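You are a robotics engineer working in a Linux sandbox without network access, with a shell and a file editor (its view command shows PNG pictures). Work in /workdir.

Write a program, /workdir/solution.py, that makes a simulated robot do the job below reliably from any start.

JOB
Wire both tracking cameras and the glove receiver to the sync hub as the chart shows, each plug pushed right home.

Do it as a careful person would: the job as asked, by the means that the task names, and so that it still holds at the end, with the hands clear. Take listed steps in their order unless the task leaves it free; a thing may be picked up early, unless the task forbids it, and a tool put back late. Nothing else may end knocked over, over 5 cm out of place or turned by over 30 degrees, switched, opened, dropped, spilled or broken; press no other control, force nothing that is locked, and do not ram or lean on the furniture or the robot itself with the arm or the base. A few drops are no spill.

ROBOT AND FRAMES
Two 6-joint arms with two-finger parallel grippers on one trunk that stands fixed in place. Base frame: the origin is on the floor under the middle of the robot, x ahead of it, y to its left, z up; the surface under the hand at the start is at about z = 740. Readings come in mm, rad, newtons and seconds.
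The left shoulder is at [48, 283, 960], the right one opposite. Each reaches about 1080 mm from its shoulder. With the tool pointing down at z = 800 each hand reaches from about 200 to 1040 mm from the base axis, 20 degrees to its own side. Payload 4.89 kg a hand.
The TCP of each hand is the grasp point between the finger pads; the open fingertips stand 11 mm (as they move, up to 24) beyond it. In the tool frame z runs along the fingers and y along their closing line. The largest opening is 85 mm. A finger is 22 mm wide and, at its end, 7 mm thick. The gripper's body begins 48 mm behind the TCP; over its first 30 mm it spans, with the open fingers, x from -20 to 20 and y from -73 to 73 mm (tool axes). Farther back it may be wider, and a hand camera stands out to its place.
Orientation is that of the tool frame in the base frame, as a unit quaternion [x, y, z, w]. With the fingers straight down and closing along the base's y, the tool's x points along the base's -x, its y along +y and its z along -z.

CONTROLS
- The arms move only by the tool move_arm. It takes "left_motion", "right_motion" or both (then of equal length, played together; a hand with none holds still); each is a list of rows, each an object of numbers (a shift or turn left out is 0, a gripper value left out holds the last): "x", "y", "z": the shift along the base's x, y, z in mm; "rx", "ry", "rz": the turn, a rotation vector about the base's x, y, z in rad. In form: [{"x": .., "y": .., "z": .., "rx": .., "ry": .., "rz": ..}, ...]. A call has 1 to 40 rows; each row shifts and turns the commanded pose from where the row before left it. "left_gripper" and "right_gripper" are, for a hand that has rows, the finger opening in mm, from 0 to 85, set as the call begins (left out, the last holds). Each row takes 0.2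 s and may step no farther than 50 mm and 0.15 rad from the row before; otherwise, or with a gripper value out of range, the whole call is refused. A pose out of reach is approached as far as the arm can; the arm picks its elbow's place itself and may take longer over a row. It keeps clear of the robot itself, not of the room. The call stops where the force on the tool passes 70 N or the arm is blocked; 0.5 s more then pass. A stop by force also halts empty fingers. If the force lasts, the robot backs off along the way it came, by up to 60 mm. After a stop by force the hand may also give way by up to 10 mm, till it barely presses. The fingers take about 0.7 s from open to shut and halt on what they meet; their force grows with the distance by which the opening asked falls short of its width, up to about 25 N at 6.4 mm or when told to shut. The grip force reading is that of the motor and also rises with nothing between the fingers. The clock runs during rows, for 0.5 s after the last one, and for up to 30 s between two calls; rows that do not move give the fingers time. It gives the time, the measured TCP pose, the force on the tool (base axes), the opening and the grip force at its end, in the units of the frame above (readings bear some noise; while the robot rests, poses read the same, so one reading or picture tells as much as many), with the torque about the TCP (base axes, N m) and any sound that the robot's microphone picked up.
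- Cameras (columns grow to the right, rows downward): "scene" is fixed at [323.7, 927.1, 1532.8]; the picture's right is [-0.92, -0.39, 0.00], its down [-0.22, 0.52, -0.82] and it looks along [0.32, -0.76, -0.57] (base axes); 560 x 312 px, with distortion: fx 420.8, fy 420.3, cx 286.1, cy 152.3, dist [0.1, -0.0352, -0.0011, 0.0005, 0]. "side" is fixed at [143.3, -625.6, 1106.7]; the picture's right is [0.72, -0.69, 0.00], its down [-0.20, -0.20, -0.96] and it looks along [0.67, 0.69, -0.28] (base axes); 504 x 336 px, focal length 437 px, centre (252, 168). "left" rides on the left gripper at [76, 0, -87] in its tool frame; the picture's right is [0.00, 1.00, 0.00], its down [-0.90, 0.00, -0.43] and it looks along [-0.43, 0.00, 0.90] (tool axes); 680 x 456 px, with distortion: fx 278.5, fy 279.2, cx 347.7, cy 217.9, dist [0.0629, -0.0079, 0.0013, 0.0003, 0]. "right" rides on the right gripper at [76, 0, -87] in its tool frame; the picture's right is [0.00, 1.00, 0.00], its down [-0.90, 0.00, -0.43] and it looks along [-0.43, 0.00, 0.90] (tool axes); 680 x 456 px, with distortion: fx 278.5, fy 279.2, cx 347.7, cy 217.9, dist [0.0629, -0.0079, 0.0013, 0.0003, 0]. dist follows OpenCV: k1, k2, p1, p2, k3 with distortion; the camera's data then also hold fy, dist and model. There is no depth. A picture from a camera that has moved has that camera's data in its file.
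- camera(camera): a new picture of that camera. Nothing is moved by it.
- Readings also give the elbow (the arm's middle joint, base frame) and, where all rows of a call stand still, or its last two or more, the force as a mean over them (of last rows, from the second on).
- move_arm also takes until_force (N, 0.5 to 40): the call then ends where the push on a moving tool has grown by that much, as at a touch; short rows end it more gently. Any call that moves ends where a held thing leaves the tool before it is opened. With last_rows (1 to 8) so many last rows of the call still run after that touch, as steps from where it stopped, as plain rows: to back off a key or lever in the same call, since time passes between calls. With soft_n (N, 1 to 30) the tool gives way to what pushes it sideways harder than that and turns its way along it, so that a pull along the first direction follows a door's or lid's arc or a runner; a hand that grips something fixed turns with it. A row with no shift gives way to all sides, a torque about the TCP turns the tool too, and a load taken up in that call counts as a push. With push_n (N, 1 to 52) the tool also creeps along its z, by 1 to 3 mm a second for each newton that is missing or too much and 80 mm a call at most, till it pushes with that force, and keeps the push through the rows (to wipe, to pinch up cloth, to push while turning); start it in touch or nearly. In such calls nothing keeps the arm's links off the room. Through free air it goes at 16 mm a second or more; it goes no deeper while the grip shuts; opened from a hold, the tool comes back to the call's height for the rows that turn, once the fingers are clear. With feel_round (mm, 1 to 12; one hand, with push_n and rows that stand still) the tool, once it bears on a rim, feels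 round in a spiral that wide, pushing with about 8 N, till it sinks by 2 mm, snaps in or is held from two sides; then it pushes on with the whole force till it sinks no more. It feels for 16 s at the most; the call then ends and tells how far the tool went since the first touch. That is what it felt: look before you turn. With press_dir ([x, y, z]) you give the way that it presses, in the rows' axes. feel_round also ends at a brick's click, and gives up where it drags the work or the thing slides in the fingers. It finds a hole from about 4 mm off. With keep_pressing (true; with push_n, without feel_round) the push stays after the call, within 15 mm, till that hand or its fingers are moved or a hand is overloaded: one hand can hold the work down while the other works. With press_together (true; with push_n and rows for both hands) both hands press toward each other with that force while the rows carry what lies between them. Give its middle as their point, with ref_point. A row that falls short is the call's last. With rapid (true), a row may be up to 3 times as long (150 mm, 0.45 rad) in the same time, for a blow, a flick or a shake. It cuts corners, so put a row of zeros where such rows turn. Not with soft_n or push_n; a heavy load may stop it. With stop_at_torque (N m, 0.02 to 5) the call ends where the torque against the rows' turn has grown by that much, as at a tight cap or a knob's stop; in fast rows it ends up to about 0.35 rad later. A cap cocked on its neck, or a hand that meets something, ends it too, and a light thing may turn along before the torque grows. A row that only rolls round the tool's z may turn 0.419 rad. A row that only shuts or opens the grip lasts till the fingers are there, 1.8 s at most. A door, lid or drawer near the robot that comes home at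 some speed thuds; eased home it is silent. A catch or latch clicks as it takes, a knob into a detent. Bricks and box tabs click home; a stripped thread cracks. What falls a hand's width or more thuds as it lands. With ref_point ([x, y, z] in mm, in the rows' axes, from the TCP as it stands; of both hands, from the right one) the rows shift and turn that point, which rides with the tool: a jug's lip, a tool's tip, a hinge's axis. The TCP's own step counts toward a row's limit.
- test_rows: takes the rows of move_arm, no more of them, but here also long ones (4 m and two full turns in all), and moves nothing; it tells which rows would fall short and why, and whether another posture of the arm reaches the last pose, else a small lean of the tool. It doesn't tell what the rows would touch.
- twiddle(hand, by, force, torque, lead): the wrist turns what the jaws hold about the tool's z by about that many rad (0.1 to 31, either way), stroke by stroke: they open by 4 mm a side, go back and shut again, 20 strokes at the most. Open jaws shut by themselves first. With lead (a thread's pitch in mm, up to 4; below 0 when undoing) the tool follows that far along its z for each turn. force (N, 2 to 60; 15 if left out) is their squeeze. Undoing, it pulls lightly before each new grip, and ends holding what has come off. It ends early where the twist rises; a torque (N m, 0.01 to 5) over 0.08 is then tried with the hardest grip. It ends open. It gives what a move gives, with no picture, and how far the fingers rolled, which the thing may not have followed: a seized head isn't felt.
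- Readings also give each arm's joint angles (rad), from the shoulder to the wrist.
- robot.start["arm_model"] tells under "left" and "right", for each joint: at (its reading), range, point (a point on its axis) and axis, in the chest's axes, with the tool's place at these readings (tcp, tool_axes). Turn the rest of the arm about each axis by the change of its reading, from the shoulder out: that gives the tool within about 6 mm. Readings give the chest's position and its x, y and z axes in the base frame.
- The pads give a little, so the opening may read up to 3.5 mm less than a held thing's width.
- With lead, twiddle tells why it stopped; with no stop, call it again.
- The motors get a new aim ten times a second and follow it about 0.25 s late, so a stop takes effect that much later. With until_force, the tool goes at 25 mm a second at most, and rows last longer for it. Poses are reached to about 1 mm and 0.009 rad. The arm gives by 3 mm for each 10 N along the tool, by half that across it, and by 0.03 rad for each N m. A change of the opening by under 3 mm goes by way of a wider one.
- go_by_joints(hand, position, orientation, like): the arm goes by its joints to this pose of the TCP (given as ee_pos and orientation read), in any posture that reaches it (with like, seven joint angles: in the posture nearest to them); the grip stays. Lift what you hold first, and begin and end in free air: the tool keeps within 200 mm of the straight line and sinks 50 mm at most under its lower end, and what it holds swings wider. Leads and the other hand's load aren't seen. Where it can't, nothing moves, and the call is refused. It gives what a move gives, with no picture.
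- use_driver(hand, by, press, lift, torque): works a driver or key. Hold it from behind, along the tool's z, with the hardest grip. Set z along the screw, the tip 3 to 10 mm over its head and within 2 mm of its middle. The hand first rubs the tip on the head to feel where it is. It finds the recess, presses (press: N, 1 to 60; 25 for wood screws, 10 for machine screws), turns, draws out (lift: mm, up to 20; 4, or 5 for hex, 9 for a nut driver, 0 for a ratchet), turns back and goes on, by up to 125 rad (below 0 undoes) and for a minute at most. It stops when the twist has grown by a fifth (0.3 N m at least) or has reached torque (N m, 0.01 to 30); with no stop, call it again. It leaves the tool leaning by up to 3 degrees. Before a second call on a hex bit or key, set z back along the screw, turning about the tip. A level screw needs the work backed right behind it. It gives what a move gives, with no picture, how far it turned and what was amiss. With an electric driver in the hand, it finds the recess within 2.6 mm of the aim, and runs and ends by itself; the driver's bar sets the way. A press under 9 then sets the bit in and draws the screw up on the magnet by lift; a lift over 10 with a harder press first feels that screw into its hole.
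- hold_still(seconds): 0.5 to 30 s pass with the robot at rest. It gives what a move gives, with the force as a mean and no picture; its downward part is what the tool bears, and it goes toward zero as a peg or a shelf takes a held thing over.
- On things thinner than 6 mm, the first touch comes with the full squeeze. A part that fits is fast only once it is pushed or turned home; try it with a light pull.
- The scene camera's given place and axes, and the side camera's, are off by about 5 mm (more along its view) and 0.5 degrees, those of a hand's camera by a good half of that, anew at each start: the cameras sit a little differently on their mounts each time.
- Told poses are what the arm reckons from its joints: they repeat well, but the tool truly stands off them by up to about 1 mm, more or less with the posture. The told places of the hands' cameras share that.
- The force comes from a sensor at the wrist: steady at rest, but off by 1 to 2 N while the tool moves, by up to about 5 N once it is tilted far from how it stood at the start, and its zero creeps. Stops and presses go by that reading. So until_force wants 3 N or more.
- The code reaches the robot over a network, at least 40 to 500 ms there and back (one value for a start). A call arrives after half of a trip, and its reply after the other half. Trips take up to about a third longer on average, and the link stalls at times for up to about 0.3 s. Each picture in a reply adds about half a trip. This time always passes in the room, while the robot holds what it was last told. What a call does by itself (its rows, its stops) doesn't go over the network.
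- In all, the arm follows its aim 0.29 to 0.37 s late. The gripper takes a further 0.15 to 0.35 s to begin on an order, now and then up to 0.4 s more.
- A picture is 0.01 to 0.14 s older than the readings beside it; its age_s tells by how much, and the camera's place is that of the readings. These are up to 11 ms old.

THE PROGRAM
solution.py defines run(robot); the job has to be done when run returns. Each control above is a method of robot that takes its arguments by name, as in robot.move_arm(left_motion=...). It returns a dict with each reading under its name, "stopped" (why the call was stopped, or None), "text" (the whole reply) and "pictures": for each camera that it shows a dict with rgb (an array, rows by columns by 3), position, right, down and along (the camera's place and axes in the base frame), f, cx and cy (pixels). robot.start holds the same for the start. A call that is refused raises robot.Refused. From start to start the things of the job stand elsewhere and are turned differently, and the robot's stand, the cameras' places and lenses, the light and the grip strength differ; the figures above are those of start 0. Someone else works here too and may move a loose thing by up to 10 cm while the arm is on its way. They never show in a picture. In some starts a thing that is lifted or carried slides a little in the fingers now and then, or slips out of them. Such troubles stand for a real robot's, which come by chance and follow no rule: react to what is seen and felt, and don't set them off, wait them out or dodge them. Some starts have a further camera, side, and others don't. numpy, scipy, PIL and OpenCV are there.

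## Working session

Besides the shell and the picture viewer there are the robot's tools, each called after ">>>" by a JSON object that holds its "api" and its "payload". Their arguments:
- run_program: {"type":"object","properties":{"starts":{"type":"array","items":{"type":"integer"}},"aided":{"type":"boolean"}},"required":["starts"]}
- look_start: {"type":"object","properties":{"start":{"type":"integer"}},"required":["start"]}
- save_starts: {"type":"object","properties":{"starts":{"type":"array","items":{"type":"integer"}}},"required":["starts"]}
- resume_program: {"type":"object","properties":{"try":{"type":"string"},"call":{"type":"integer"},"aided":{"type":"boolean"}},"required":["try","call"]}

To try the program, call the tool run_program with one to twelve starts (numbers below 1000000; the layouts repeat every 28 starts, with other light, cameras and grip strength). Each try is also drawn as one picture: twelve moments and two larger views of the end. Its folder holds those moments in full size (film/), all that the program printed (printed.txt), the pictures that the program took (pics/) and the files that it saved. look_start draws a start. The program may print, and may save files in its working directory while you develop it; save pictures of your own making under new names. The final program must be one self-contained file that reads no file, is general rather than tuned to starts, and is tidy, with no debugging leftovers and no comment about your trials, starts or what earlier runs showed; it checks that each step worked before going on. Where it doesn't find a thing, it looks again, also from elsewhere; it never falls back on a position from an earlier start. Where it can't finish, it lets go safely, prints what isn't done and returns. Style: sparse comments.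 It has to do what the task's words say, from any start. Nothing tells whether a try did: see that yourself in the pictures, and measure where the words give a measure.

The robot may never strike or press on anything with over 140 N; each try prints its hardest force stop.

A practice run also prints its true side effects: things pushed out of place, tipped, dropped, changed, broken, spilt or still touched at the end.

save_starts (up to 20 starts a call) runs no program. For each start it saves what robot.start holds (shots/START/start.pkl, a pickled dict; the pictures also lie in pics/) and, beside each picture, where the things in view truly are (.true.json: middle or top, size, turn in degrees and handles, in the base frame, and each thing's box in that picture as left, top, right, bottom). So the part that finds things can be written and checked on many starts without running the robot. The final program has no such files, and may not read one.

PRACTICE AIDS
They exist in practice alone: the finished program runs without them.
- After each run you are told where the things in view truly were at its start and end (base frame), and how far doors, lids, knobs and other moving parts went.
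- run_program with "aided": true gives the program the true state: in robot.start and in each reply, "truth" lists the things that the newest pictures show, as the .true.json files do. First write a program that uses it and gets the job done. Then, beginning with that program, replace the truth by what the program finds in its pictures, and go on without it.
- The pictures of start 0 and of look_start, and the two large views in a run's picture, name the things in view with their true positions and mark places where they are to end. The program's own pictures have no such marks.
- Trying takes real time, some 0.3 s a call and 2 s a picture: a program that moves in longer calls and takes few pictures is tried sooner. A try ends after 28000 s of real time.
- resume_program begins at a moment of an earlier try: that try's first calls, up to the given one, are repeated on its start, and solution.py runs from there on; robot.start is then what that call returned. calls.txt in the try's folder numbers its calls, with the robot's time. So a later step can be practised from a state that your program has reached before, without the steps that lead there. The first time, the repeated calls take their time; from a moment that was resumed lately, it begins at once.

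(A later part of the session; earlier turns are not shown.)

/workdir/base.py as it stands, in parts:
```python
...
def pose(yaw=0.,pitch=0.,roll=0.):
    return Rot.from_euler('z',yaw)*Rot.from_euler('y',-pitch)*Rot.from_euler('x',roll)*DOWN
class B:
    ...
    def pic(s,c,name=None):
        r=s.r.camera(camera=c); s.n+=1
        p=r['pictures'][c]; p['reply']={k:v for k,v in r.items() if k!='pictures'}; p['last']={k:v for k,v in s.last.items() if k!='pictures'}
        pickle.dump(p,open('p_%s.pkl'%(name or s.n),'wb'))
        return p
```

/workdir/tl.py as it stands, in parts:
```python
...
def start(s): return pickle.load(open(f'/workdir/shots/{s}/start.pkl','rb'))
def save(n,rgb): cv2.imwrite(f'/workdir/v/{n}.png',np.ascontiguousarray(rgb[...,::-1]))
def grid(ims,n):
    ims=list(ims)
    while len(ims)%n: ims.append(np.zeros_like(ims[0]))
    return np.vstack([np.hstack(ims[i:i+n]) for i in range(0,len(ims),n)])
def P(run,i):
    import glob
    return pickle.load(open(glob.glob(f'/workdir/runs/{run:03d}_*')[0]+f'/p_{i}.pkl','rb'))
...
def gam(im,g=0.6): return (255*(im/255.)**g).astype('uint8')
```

View /workdir/v/a.png

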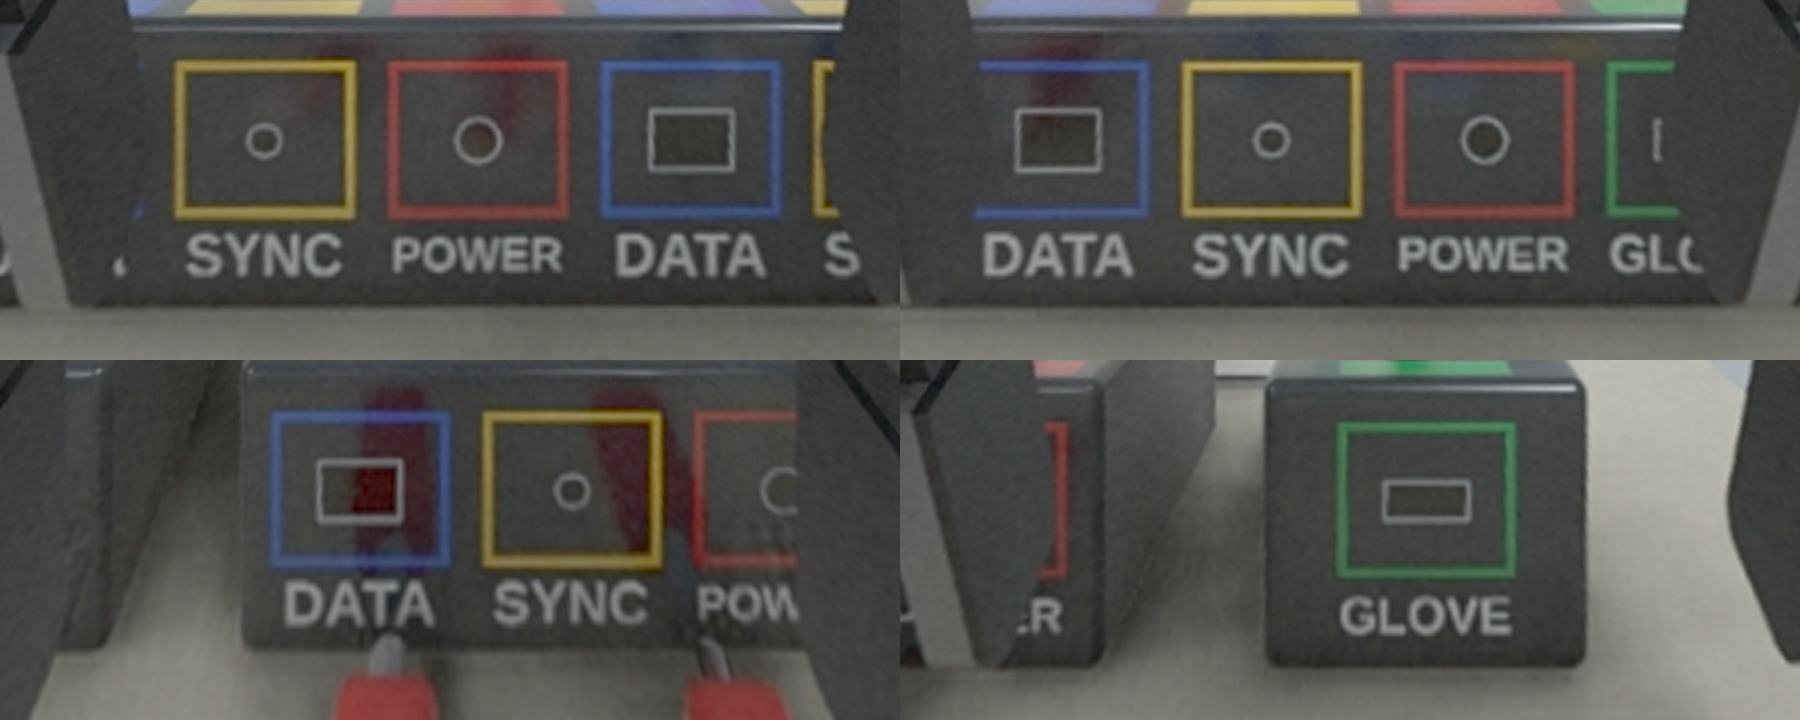

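```bash
cd /workdir; python3 - <<'E'
from tl import *
import collections
for s in range(28):
    T=json.load(open(f'shots/{s}/pics/000_scene.true.json'))['things']
    print(s,[(t['name'][0],int(t['centre'][2]),t['tilt']) for t in T if 'plug' in t['name'] and (t['tilt']!=90 or t['centre'][2]!=747)], 'x',min(t['centre'][0] for t in T if 'plug' in t['name']),max(t['centre'][0] for t in T if 'plug' in t['name']),'ymax',max(t['centre'][1] for t in T if 'plug' in t['name']))
from scipy.spatial.transform import Rotation as Rot
M=[];A=[]
for s in range(28):
    d=start(s)
    for h in('left','right'):
        p=d['pictures'][h]; R=Rot.from_quat(d[h+'_orientation']).as_matrix()
        M.append(R.T@(p['position']-d[h+'_ee_pos'])); A.append(R.T@p['along'])
print(np.mean(M,0),np.std(M,0),np.mean(A,0),np.std(A,0))
print(set((p['f'],p['fy'],p['cx'],p['cy'],tuple(p['dist'])) for s in range(28) for c,p in start(s)['pictures'].items() if c in('left','right')))
E
python3 - <<'E'
from tl import *
def up(p,x,y,w=150,h=150,s=4): return gam(cv2.resize(p['rgb'][y:y+h,x:x+w],None,fx=s,fy=s,interpolation=cv2.INTER_CUBIC),.7)
save('a',grid([up(P(3,3),470,0),up(P(3,3),530,20),up(P(3,2),40,0),up(P(3,7),260,70),up(P(3,4),470,70),up(P(3,4),20,0)],3))
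E
```

```text
0 [('b', 748, 89)] x 733.0 854.0 ymax 283.0
1 [('b', 748, 88)] x 760.0 866.0 ymax 333.0
2 [('y', 748, 90), ('y', 749, 87)] x 727.0 866.0 ymax 285.0
3 [] x 709.0 859.0 ymax 250.0
4 [('b', 748, 89)] x 678.0 854.0 ymax 255.0
5 [('b', 748, 89)] x 770.0 856.0 ymax 398.0
6 [] x 748.0 845.0 ymax 280.0
7 [] x 790.0 849.0 ymax 375.0
8 [('y', 748, 88)] x 749.0 874.0 ymax 372.0
9 [] x 790.0 919.0 ymax 375.0
10 [] x 750.0 861.0 ymax 322.0
11 [] x 773.0 827.0 ymax 436.0
12 [('b', 748, 86), ('y', 748, 89)] x 786.0 906.0 ymax 404.0
13 [] x 792.0 909.0 ymax 396.0
14 [] x 803.0 862.0 ymax 327.0
15 [('y', 748, 89)] x 752.0 939.0 ymax 379.0
16 [] x 701.0 843.0 ymax 299.0
17 [] x 795.0 881.0 ymax 381.0
18 [] x 777.0 866.0 ymax 408.0
19 [] x 729.0 876.0 ymax 371.0
20 [] x 749.0 928.0 ymax 465.0
21 [('y', 748, 90)] x 761.0 918.0 ymax 369.0
22 [('b', 748, 89)] x 766.0 924.0 ymax 378.0
23 [] x 739.0 874.0 ymax 302.0
24 [] x 769.0 840.0 ymax 323.0
25 [] x 753.0 863.0 ymax 450.0
26 [('y', 748, 89)] x 769.0 852.0 ymax 341.0
27 [] x 739.0 868.0 ymax 227.0
[ 7.63750972e+01  7.12319322e-03 -8.67395855e+01] [0.33201126 0.33872979 0.41819439] [-4.30074558e-01  1.63740634e-04  9.02806264e-01] [0.00084976 0.00108904 0.00041035]
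{(278.5, 279.2, 347.7, 217.9, (np.float64(0.0629), np.float64(-0.0079), np.float64(0.0013), np.float64(0.0003), np.float64(0.0)))}
```

View /workdir/v/a.png

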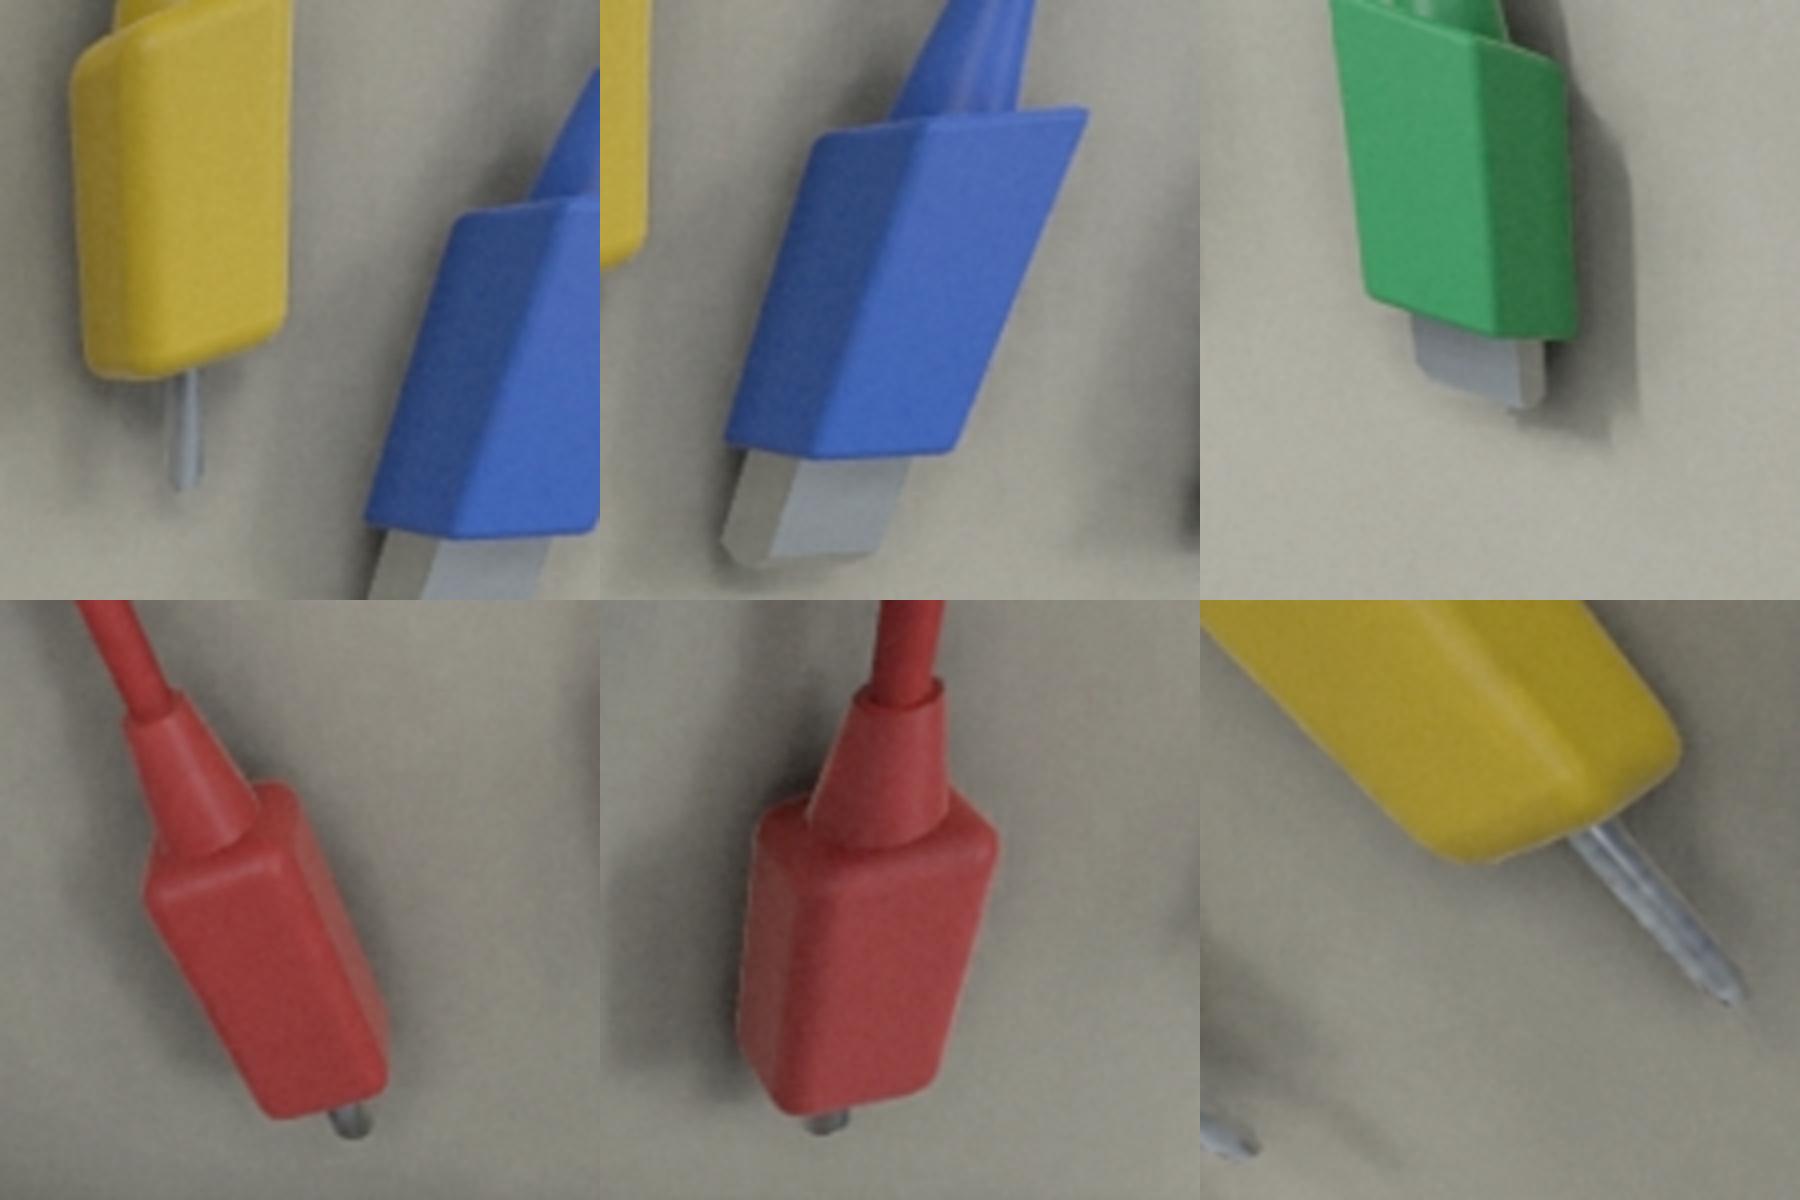

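```bash
cd /workdir; cat >> base.py <<'E'
    def both(s,T,grip=None):
        D={}
        for h,(p,R) in T.items():
            p0,R0=s.cmd[h]; D[h]=np.r_[np.array(p,float)-p0,(R*R0.inv()).as_rotvec()]; s.cmd[h]=(np.array(p,float),R)
        n=max(1,int(np.ceil(max(max(np.linalg.norm(d[:3])/45,np.linalg.norm(d[3:])/0.14) for d in D.values()))))
        a={h+'_motion':[dict(zip(('x','y','z','rx','ry','rz'),map(float,d/n)))]*n+[{'x':0.}]*2 for h,d in D.items()}
        if grip is not None: a.update({h+'_gripper':grip for h in D})
        r=s.last=s.r.move_arm(**a)
        print([(np.round(np.array(r[h+'_ee_pos'])-s.cmd[h][0],1)) for h in D],r['stopped'],r['t'],time.time()%10000)
E
cat base.py > solution.py; cat >> solution.py <<'E'
def run(robot):
    b=B(robot)
    V=[(720,240,1000,0,0,0),(780,170,900,0,0.1,0),(800,330,880,0,0.1,0),(820,270,820,-0.45,0.3,0),(830,190,800,0,0.45,0),(820,150,820,0.45,0.3,0),(825,200,830,0,0.2,0.3)]
    for i,(x,y,z,a,p,r) in enumerate(V):
        b.both({'left':([x,y+50,z],pose(a,p,r)),'right':([x,-y,z],pose(-a,p,-r))})
        b.pic('left','L%d'%i); b.pic('right','R%d'%i)
    b.both({'left':([830,50,805],pose(0,.3)),'right':([830,-280,805],pose(0,.3))})
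    b.pic('left','L7'); b.pic('right','R7')
    b.both({'left':([750,330,900],pose(0,.3)),'right':([830,-30,805],pose(0,.3))})
    b.pic('left','L8'); b.pic('right','R8')
E
```

```text
(no output)
```

>>> {"api": "run_program", "payload": {"starts": [0,4,8,19]}}

```text
start 0: the program ran to its end; ended at 33 s after 27 calls; force stops 0; side effects: none; picture: runs/004_start0/film.png
truly, at the start (base frame, mm): blue data lead middle [652.0, 312.0, 743.0]; blue plug middle [758.0, 283.0, 747.0], turned -119.0 degrees; blue plug middle [733.0, 237.0, 748.0], turned -119.0 degrees; yellow sync lead middle [750.0, 224.0, 743.0]; yellow plug middle [854.0, 188.0, 747.0], turned -123.0 degrees; yellow plug middle [826.0, 144.0, 747.0], turned -123.0 degrees; red power lead middle [706.0, 5.0, 743.0]; red plug middle [797.0, 62.0, 747.0], turned -71.0 degrees; red plug middle [815.0, 13.0, 747.0], turned -71.0 degrees; blue data lead middle [674.0, -69.0, 743.0]; blue plug middle [779.0, -38.0, 747.0], turned -86.0 degrees; blue plug middle [782.0, -90.0, 747.0], turned -88.0 degrees; yellow sync lead middle [669.0, -186.0, 743.0]; yellow plug middle [765.0, -130.0, 747.0], turned -73.0 degrees; yellow plug middle [780.0, -180.0, 747.0], turned -73.0 degrees; red power lead middle [765.0, -225.0, 743.0]
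truly, at the end (base frame, mm): blue data lead middle [652.0, 312.0, 743.0]; blue plug middle [758.0, 283.0, 747.0], turned -119.0 degrees; blue plug middle [733.0, 237.0, 748.0], turned -119.0 degrees; yellow sync lead middle [750.0, 224.0, 743.0]; yellow plug middle [854.0, 188.0, 747.0], turned -123.0 degrees; yellow plug middle [826.0, 144.0, 747.0], turned -123.0 degrees; red power lead middle [706.0, 5.0, 743.0]; red plug middle [797.0, 62.0, 747.0], turned -71.0 degrees; red plug middle [815.0, 13.0, 747.0], turned -71.0 degrees; blue data lead middle [674.0, -69.0, 743.0]; blue plug middle [779.0, -38.0, 747.0], turned -86.0 degrees; blue plug middle [782.0, -90.0, 747.0], turned -88.0 degrees; yellow sync lead middle [669.0, -186.0, 743.0]; yellow plug middle [765.0, -130.0, 747.0], turned -73.0 degrees; yellow plug middle [780.0, -180.0, 747.0], turned -73.0 degrees; red power lead middle [765.0, -225.0, 743.0]
[array([ 0.2,  0. , -0.3]), array([0.1, 0.1, 0.2])] None 2.4 2272.975208759308
[array([0. , 0.1, 0.3]), array([ 0.2, -0.4,  0.1])] None 5.8 2279.570618391037
[array([ 0.3, -0.1,  0. ]), array([ 0.4, -0.3, -0.3])] None 9.6 2285.7680113315582
[array([-0.4, -0.3,  0.3]), array([-0.5, -0.7, -0.2])] None 13.2 2292.9355251789093
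[array([-0.1,  0. ,  0.3]), array([-0.3,  0.1,  0. ])] None 16.8 2300.72691321373
[array([-0.4,  0.2,  0.5]), array([-0.3, -0.1,  0.2])] None 20.3 2307.884959459305
[array([-0.1,  0. ,  0.2]), array([-0.3, -0.6,  0.2])] None 23.9 2314.975460290909
[array([-0.1, -0.5, -0.1]), array([-0.5, -0.3,  0.3])] None 27.6 2321.329241037369
[array([ 0.1, -0.3,  0.6]), array([0.1, 0. , 0.4])] None 31.8 2328.947630882263

start 4: the program ran to its end; ended at 29 s after 27 calls; force stops 0; side effects: none; picture: runs/004_start4/film.png
truly, at the start (base frame, mm): blue data lead middle [575.0, 241.0, 740.0]; blue plug middle [684.0, 255.0, 747.0], turned -96.0 degrees; blue plug middle [678.0, 203.0, 748.0], turned -96.0 degrees; yellow sync lead middle [674.0, 202.0, 743.0]; yellow plug middle [778.0, 214.0, 747.0], turned -116.0 degrees; yellow plug middle [755.0, 167.0, 747.0], turned -116.0 degrees; red power lead middle [746.0, 98.0, 743.0]; red plug middle [841.0, 150.0, 747.0], turned -75.0 degrees; red plug middle [854.0, 99.0, 747.0], turned -75.0 degrees; blue data lead middle [695.0, -38.0, 743.0]; blue plug middle [788.0, 20.0, 747.0], turned -72.0 degrees; blue plug middle [805.0, -29.0, 747.0], turned -72.0 degrees; yellow sync lead middle [733.0, -106.0, 743.0]; yellow plug middle [839.0, -75.0, 747.0], turned -87.0 degrees; yellow plug middle [841.0, -127.0, 747.0], turned -87.0 degrees; red power lead middle [700.0, -188.0, 743.0]
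truly, at the end (base frame, mm): blue data lead middle [575.0, 241.0, 740.0]; blue plug middle [684.0, 255.0, 747.0], turned -96.0 degrees; blue plug middle [678.0, 203.0, 748.0], turned -96.0 degrees; yellow sync lead middle [674.0, 202.0, 743.0]; yellow plug middle [778.0, 214.0, 747.0], turned -116.0 degrees; yellow plug middle [755.0, 167.0, 747.0], turned -116.0 degrees; red power lead middle [746.0, 98.0, 743.0]; red plug middle [841.0, 150.0, 747.0], turned -75.0 degrees; red plug middle [854.0, 99.0, 747.0], turned -75.0 degrees; blue data lead middle [695.0, -38.0, 743.0]; blue plug middle [788.0, 20.0, 747.0], turned -72.0 degrees; blue plug middle [805.0, -29.0, 747.0], turned -72.0 degrees; yellow sync lead middle [733.0, -106.0, 743.0]; yellow plug middle [839.0, -75.0, 747.0], turned -87.0 degrees; yellow plug middle [841.0, -127.0, 747.0], turned -87.0 degrees; red power lead middle [700.0, -188.0, 743.0]
[array([ 0.3, -0.5, -0.1]), array([0.6, 0.1, 0.5])] None 2.3 2277.797616958618
[array([-0.1, -0.3, -0.1]), array([0.4, 0.4, 0.1])] None 5.4 2284.2061097621918
[array([ 0.4, -0.1,  0. ]), array([0.5, 0.2, 0. ])] None 8.5 2290.4070568084717
[array([-0.1, -0.3,  0.6]), array([-0.2,  0.2,  0.4])] None 11.6 2296.434079170227
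[array([ 0. , -0.4, -0.1]), array([0.2, 0.9, 0.6])] None 14.7 2304.438997030258
[array([ 0.2, -0.4,  0.2]), array([-0.2, -0.2,  0.5])] None 17.9 2311.0178627967834
[array([-0.5, -0.1, -0.2]), array([0.1, 0.5, 0.6])] None 21.0 2317.6108770370483
[array([-0.3, -1. ,  0.1]), array([-0.1,  0.1,  0.4])] None 24.2 2323.8259947299957
[array([ 0.4, -0.1, -0.6]), array([-0.1,  0.2,  0.4])] None 27.9 2331.2229545116425

start 8: the program ran to its end; ended at 22 s after 27 calls; force stops 0; side effects: none; picture: runs/004_start8/film.png
truly, at the start (base frame, mm): blue data lead middle [739.0, 381.0, 743.0]; blue plug middle [849.0, 372.0, 747.0], turned -108.0 degrees; blue plug middle [832.0, 322.0, 747.0], turned -108.0 degrees; yellow sync lead middle [662.0, 187.0, 744.0]; yellow plug middle [766.0, 222.0, 747.0], turned -85.0 degrees; yellow plug middle [772.0, 170.0, 748.0], turned -85.0 degrees; red power lead middle [766.0, 168.0, 743.0]; red plug middle [874.0, 159.0, 747.0], turned -109.0 degrees; red plug middle [857.0, 109.0, 747.0], turned -108.0 degrees; blue data lead middle [711.0, -7.0, 743.0]; blue plug middle [818.0, 20.0, 747.0], turned -90.0 degrees; blue plug middle [818.0, -32.0, 747.0], turned -90.0 degrees; yellow sync lead middle [645.0, -91.0, 743.0]; yellow plug middle [754.0, -75.0, 747.0], turned -95.0 degrees; yellow plug middle [749.0, -127.0, 747.0], turned -95.0 degrees; red power lead middle [698.0, -248.0, 743.0]
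truly, at the end (base frame, mm): blue data lead middle [739.0, 381.0, 743.0]; blue plug middle [849.0, 372.0, 747.0], turned -108.0 degrees; blue plug middle [832.0, 322.0, 747.0], turned -108.0 degrees; yellow sync lead middle [662.0, 187.0, 744.0]; yellow plug middle [766.0, 222.0, 747.0], turned -85.0 degrees; yellow plug middle [772.0, 170.0, 748.0], turned -85.0 degrees; red power lead middle [766.0, 168.0, 743.0]; red plug middle [874.0, 159.0, 747.0], turned -109.0 degrees; red plug middle [857.0, 109.0, 747.0], turned -108.0 degrees; blue data lead middle [711.0, -7.0, 743.0]; blue plug middle [818.0, 20.0, 747.0], turned -90.0 degrees; blue plug middle [818.0, -32.0, 747.0], turned -90.0 degrees; yellow sync lead middle [645.0, -91.0, 743.0]; yellow plug middle [754.0, -75.0, 747.0], turned -95.0 degrees; yellow plug middle [749.0, -127.0, 747.0], turned -95.0 degrees; red power lead middle [698.0, -248.0, 743.0]
[array([ 0.3, -0.4,  0.3]), array([-0.4,  0.1,  0. ])] None 2.0 2277.995567560196
[array([-0.3, -0.1,  0.1]), array([ 0.3, -0.2,  0. ])] None 4.4 2283.8114907741547
[array([0.2, 0. , 0.1]), array([ 0.2, -0.2,  0.5])] None 6.7 2288.936215877533
[array([-0.1,  0.3,  0.3]), array([-0.4,  0.3,  0.2])] None 9.0 2294.5009486675262
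[array([-0.2, -0.3, -0.3]), array([0. , 0.1, 0.3])] None 11.4 2300.505613088608
[array([0.2, 0.1, 0. ]), array([ 0. , -0.1,  0. ])] None 13.7 2306.069626569748
[array([-0.1, -0.3, -0.1]), array([0.1, 0.2, 0. ])] None 16.0 2311.3385710716248
[array([-0.1,  0. ,  0.2]), array([-0.2,  0. ,  0.5])] None 18.6 2317.326884031296
[array([-0.4, -0.1,  0.2]), array([-0.2,  0.1,  0.2])] None 21.7 2323.8756096363068

start 19: the program ran to its end; ended at 27 s after 27 calls; force stops 0; side effects: none; picture: runs/004_start19/film.png
truly, at the start (base frame, mm): blue data lead middle [677.0, 306.0, 743.0]; blue plug middle [766.0, 371.0, 747.0], turned -67.0 degrees; blue plug middle [786.0, 323.0, 747.0], turned -67.0 degrees; yellow sync lead middle [623.0, 171.0, 743.0]; yellow plug middle [732.0, 191.0, 747.0], turned -93.0 degrees; yellow plug middle [729.0, 139.0, 747.0], turned -93.0 degrees; red power lead middle [774.0, 302.0, 750.0]; red plug middle [876.0, 275.0, 747.0], turned -117.0 degrees; red plug middle [853.0, 229.0, 747.0], turned -117.0 degrees; blue data lead middle [755.0, 0.0, 743.0]; blue plug middle [839.0, 72.0, 747.0], turned -63.0 degrees; blue plug middle [862.0, 25.0, 747.0], turned -63.0 degrees; yellow sync lead middle [626.0, 7.0, 743.0]; yellow plug middle [733.0, 36.0, 747.0], turned -89.0 degrees; yellow plug middle [734.0, -16.0, 747.0], turned -89.0 degrees; red power lead middle [654.0, -118.0, 743.0]
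truly, at the end (base frame, mm): blue data lead middle [677.0, 306.0, 743.0]; blue plug middle [766.0, 371.0, 747.0], turned -67.0 degrees; blue plug middle [786.0, 323.0, 747.0], turned -67.0 degrees; yellow sync lead middle [623.0, 171.0, 743.0]; yellow plug middle [732.0, 191.0, 747.0], turned -93.0 degrees; yellow plug middle [729.0, 139.0, 747.0], turned -93.0 degrees; red power lead middle [774.0, 302.0, 750.0]; red plug middle [876.0, 275.0, 747.0], turned -117.0 degrees; red plug middle [853.0, 229.0, 747.0], turned -117.0 degrees; blue data lead middle [755.0, 0.0, 743.0]; blue plug middle [839.0, 72.0, 747.0], turned -63.0 degrees; blue plug middle [862.0, 25.0, 747.0], turned -63.0 degrees; yellow sync lead middle [626.0, 7.0, 743.0]; yellow plug middle [733.0, 36.0, 747.0], turned -89.0 degrees; yellow plug middle [734.0, -16.0, 747.0], turned -89.0 degrees; red power lead middle [654.0, -118.0, 743.0]
[array([0., 0., 0.]), array([-0.5,  0.3,  0.1])] None 2.0 2279.9679057598114
[array([ 0.2, -0.3,  0.1]), array([-0.5,  0.3,  0.1])] None 4.9 2286.006512403488
[array([-0.2,  0.2,  0. ]), array([-0.7,  0.5,  0. ])] None 7.7 2291.7722911834717
[array([-0.2,  0. , -0.2]), array([-0.2,  0.3,  0. ])] None 10.6 2297.5083286762238
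[array([0.4, 0. , 0.7]), array([-0.8,  0.5, -0.1])] None 13.5 2304.8277411460876
[array([-0.5,  0.3,  0.5]), array([-1.1,  0.5,  0. ])] None 16.3 2310.7425439357758
[array([0. , 0. , 0.1]), array([-0.3,  0.6, -0.1])] None 19.2 2316.7152194976807
[array([-0.2,  0. ,  0. ]), array([-0.4,  0.5, -0.3])] None 22.4 2322.679642677307
[array([ 0.3, -0.1,  0.7]), array([-0.9,  0.2,  0.3])] None 25.8 2329.2197144031525
```

```bash
cd /workdir; ls runs
```

```text
003_start0
004_start0
004_start19
004_start4
004_start8
```

```bash
cd /workdir; cat >> tl.py <<'E'
def Q(run,s,i): return pickle.load(open(f'/workdir/runs/{run:03d}_start{s}/p_{i}.pkl','rb'))
E
python3 - <<'E'
from tl import *
save('a',grid([Q(4,s,i)['rgb'][::-1,::-1] for s,i in ((19,'L0'),(19,'R0'),(19,'L3'),(8,'R0'),(8,'R1'),(8,'R4'),(4,'L1'),(4,'L5'),(4,'L6'))],3))
E
```

```text
(no output)
```

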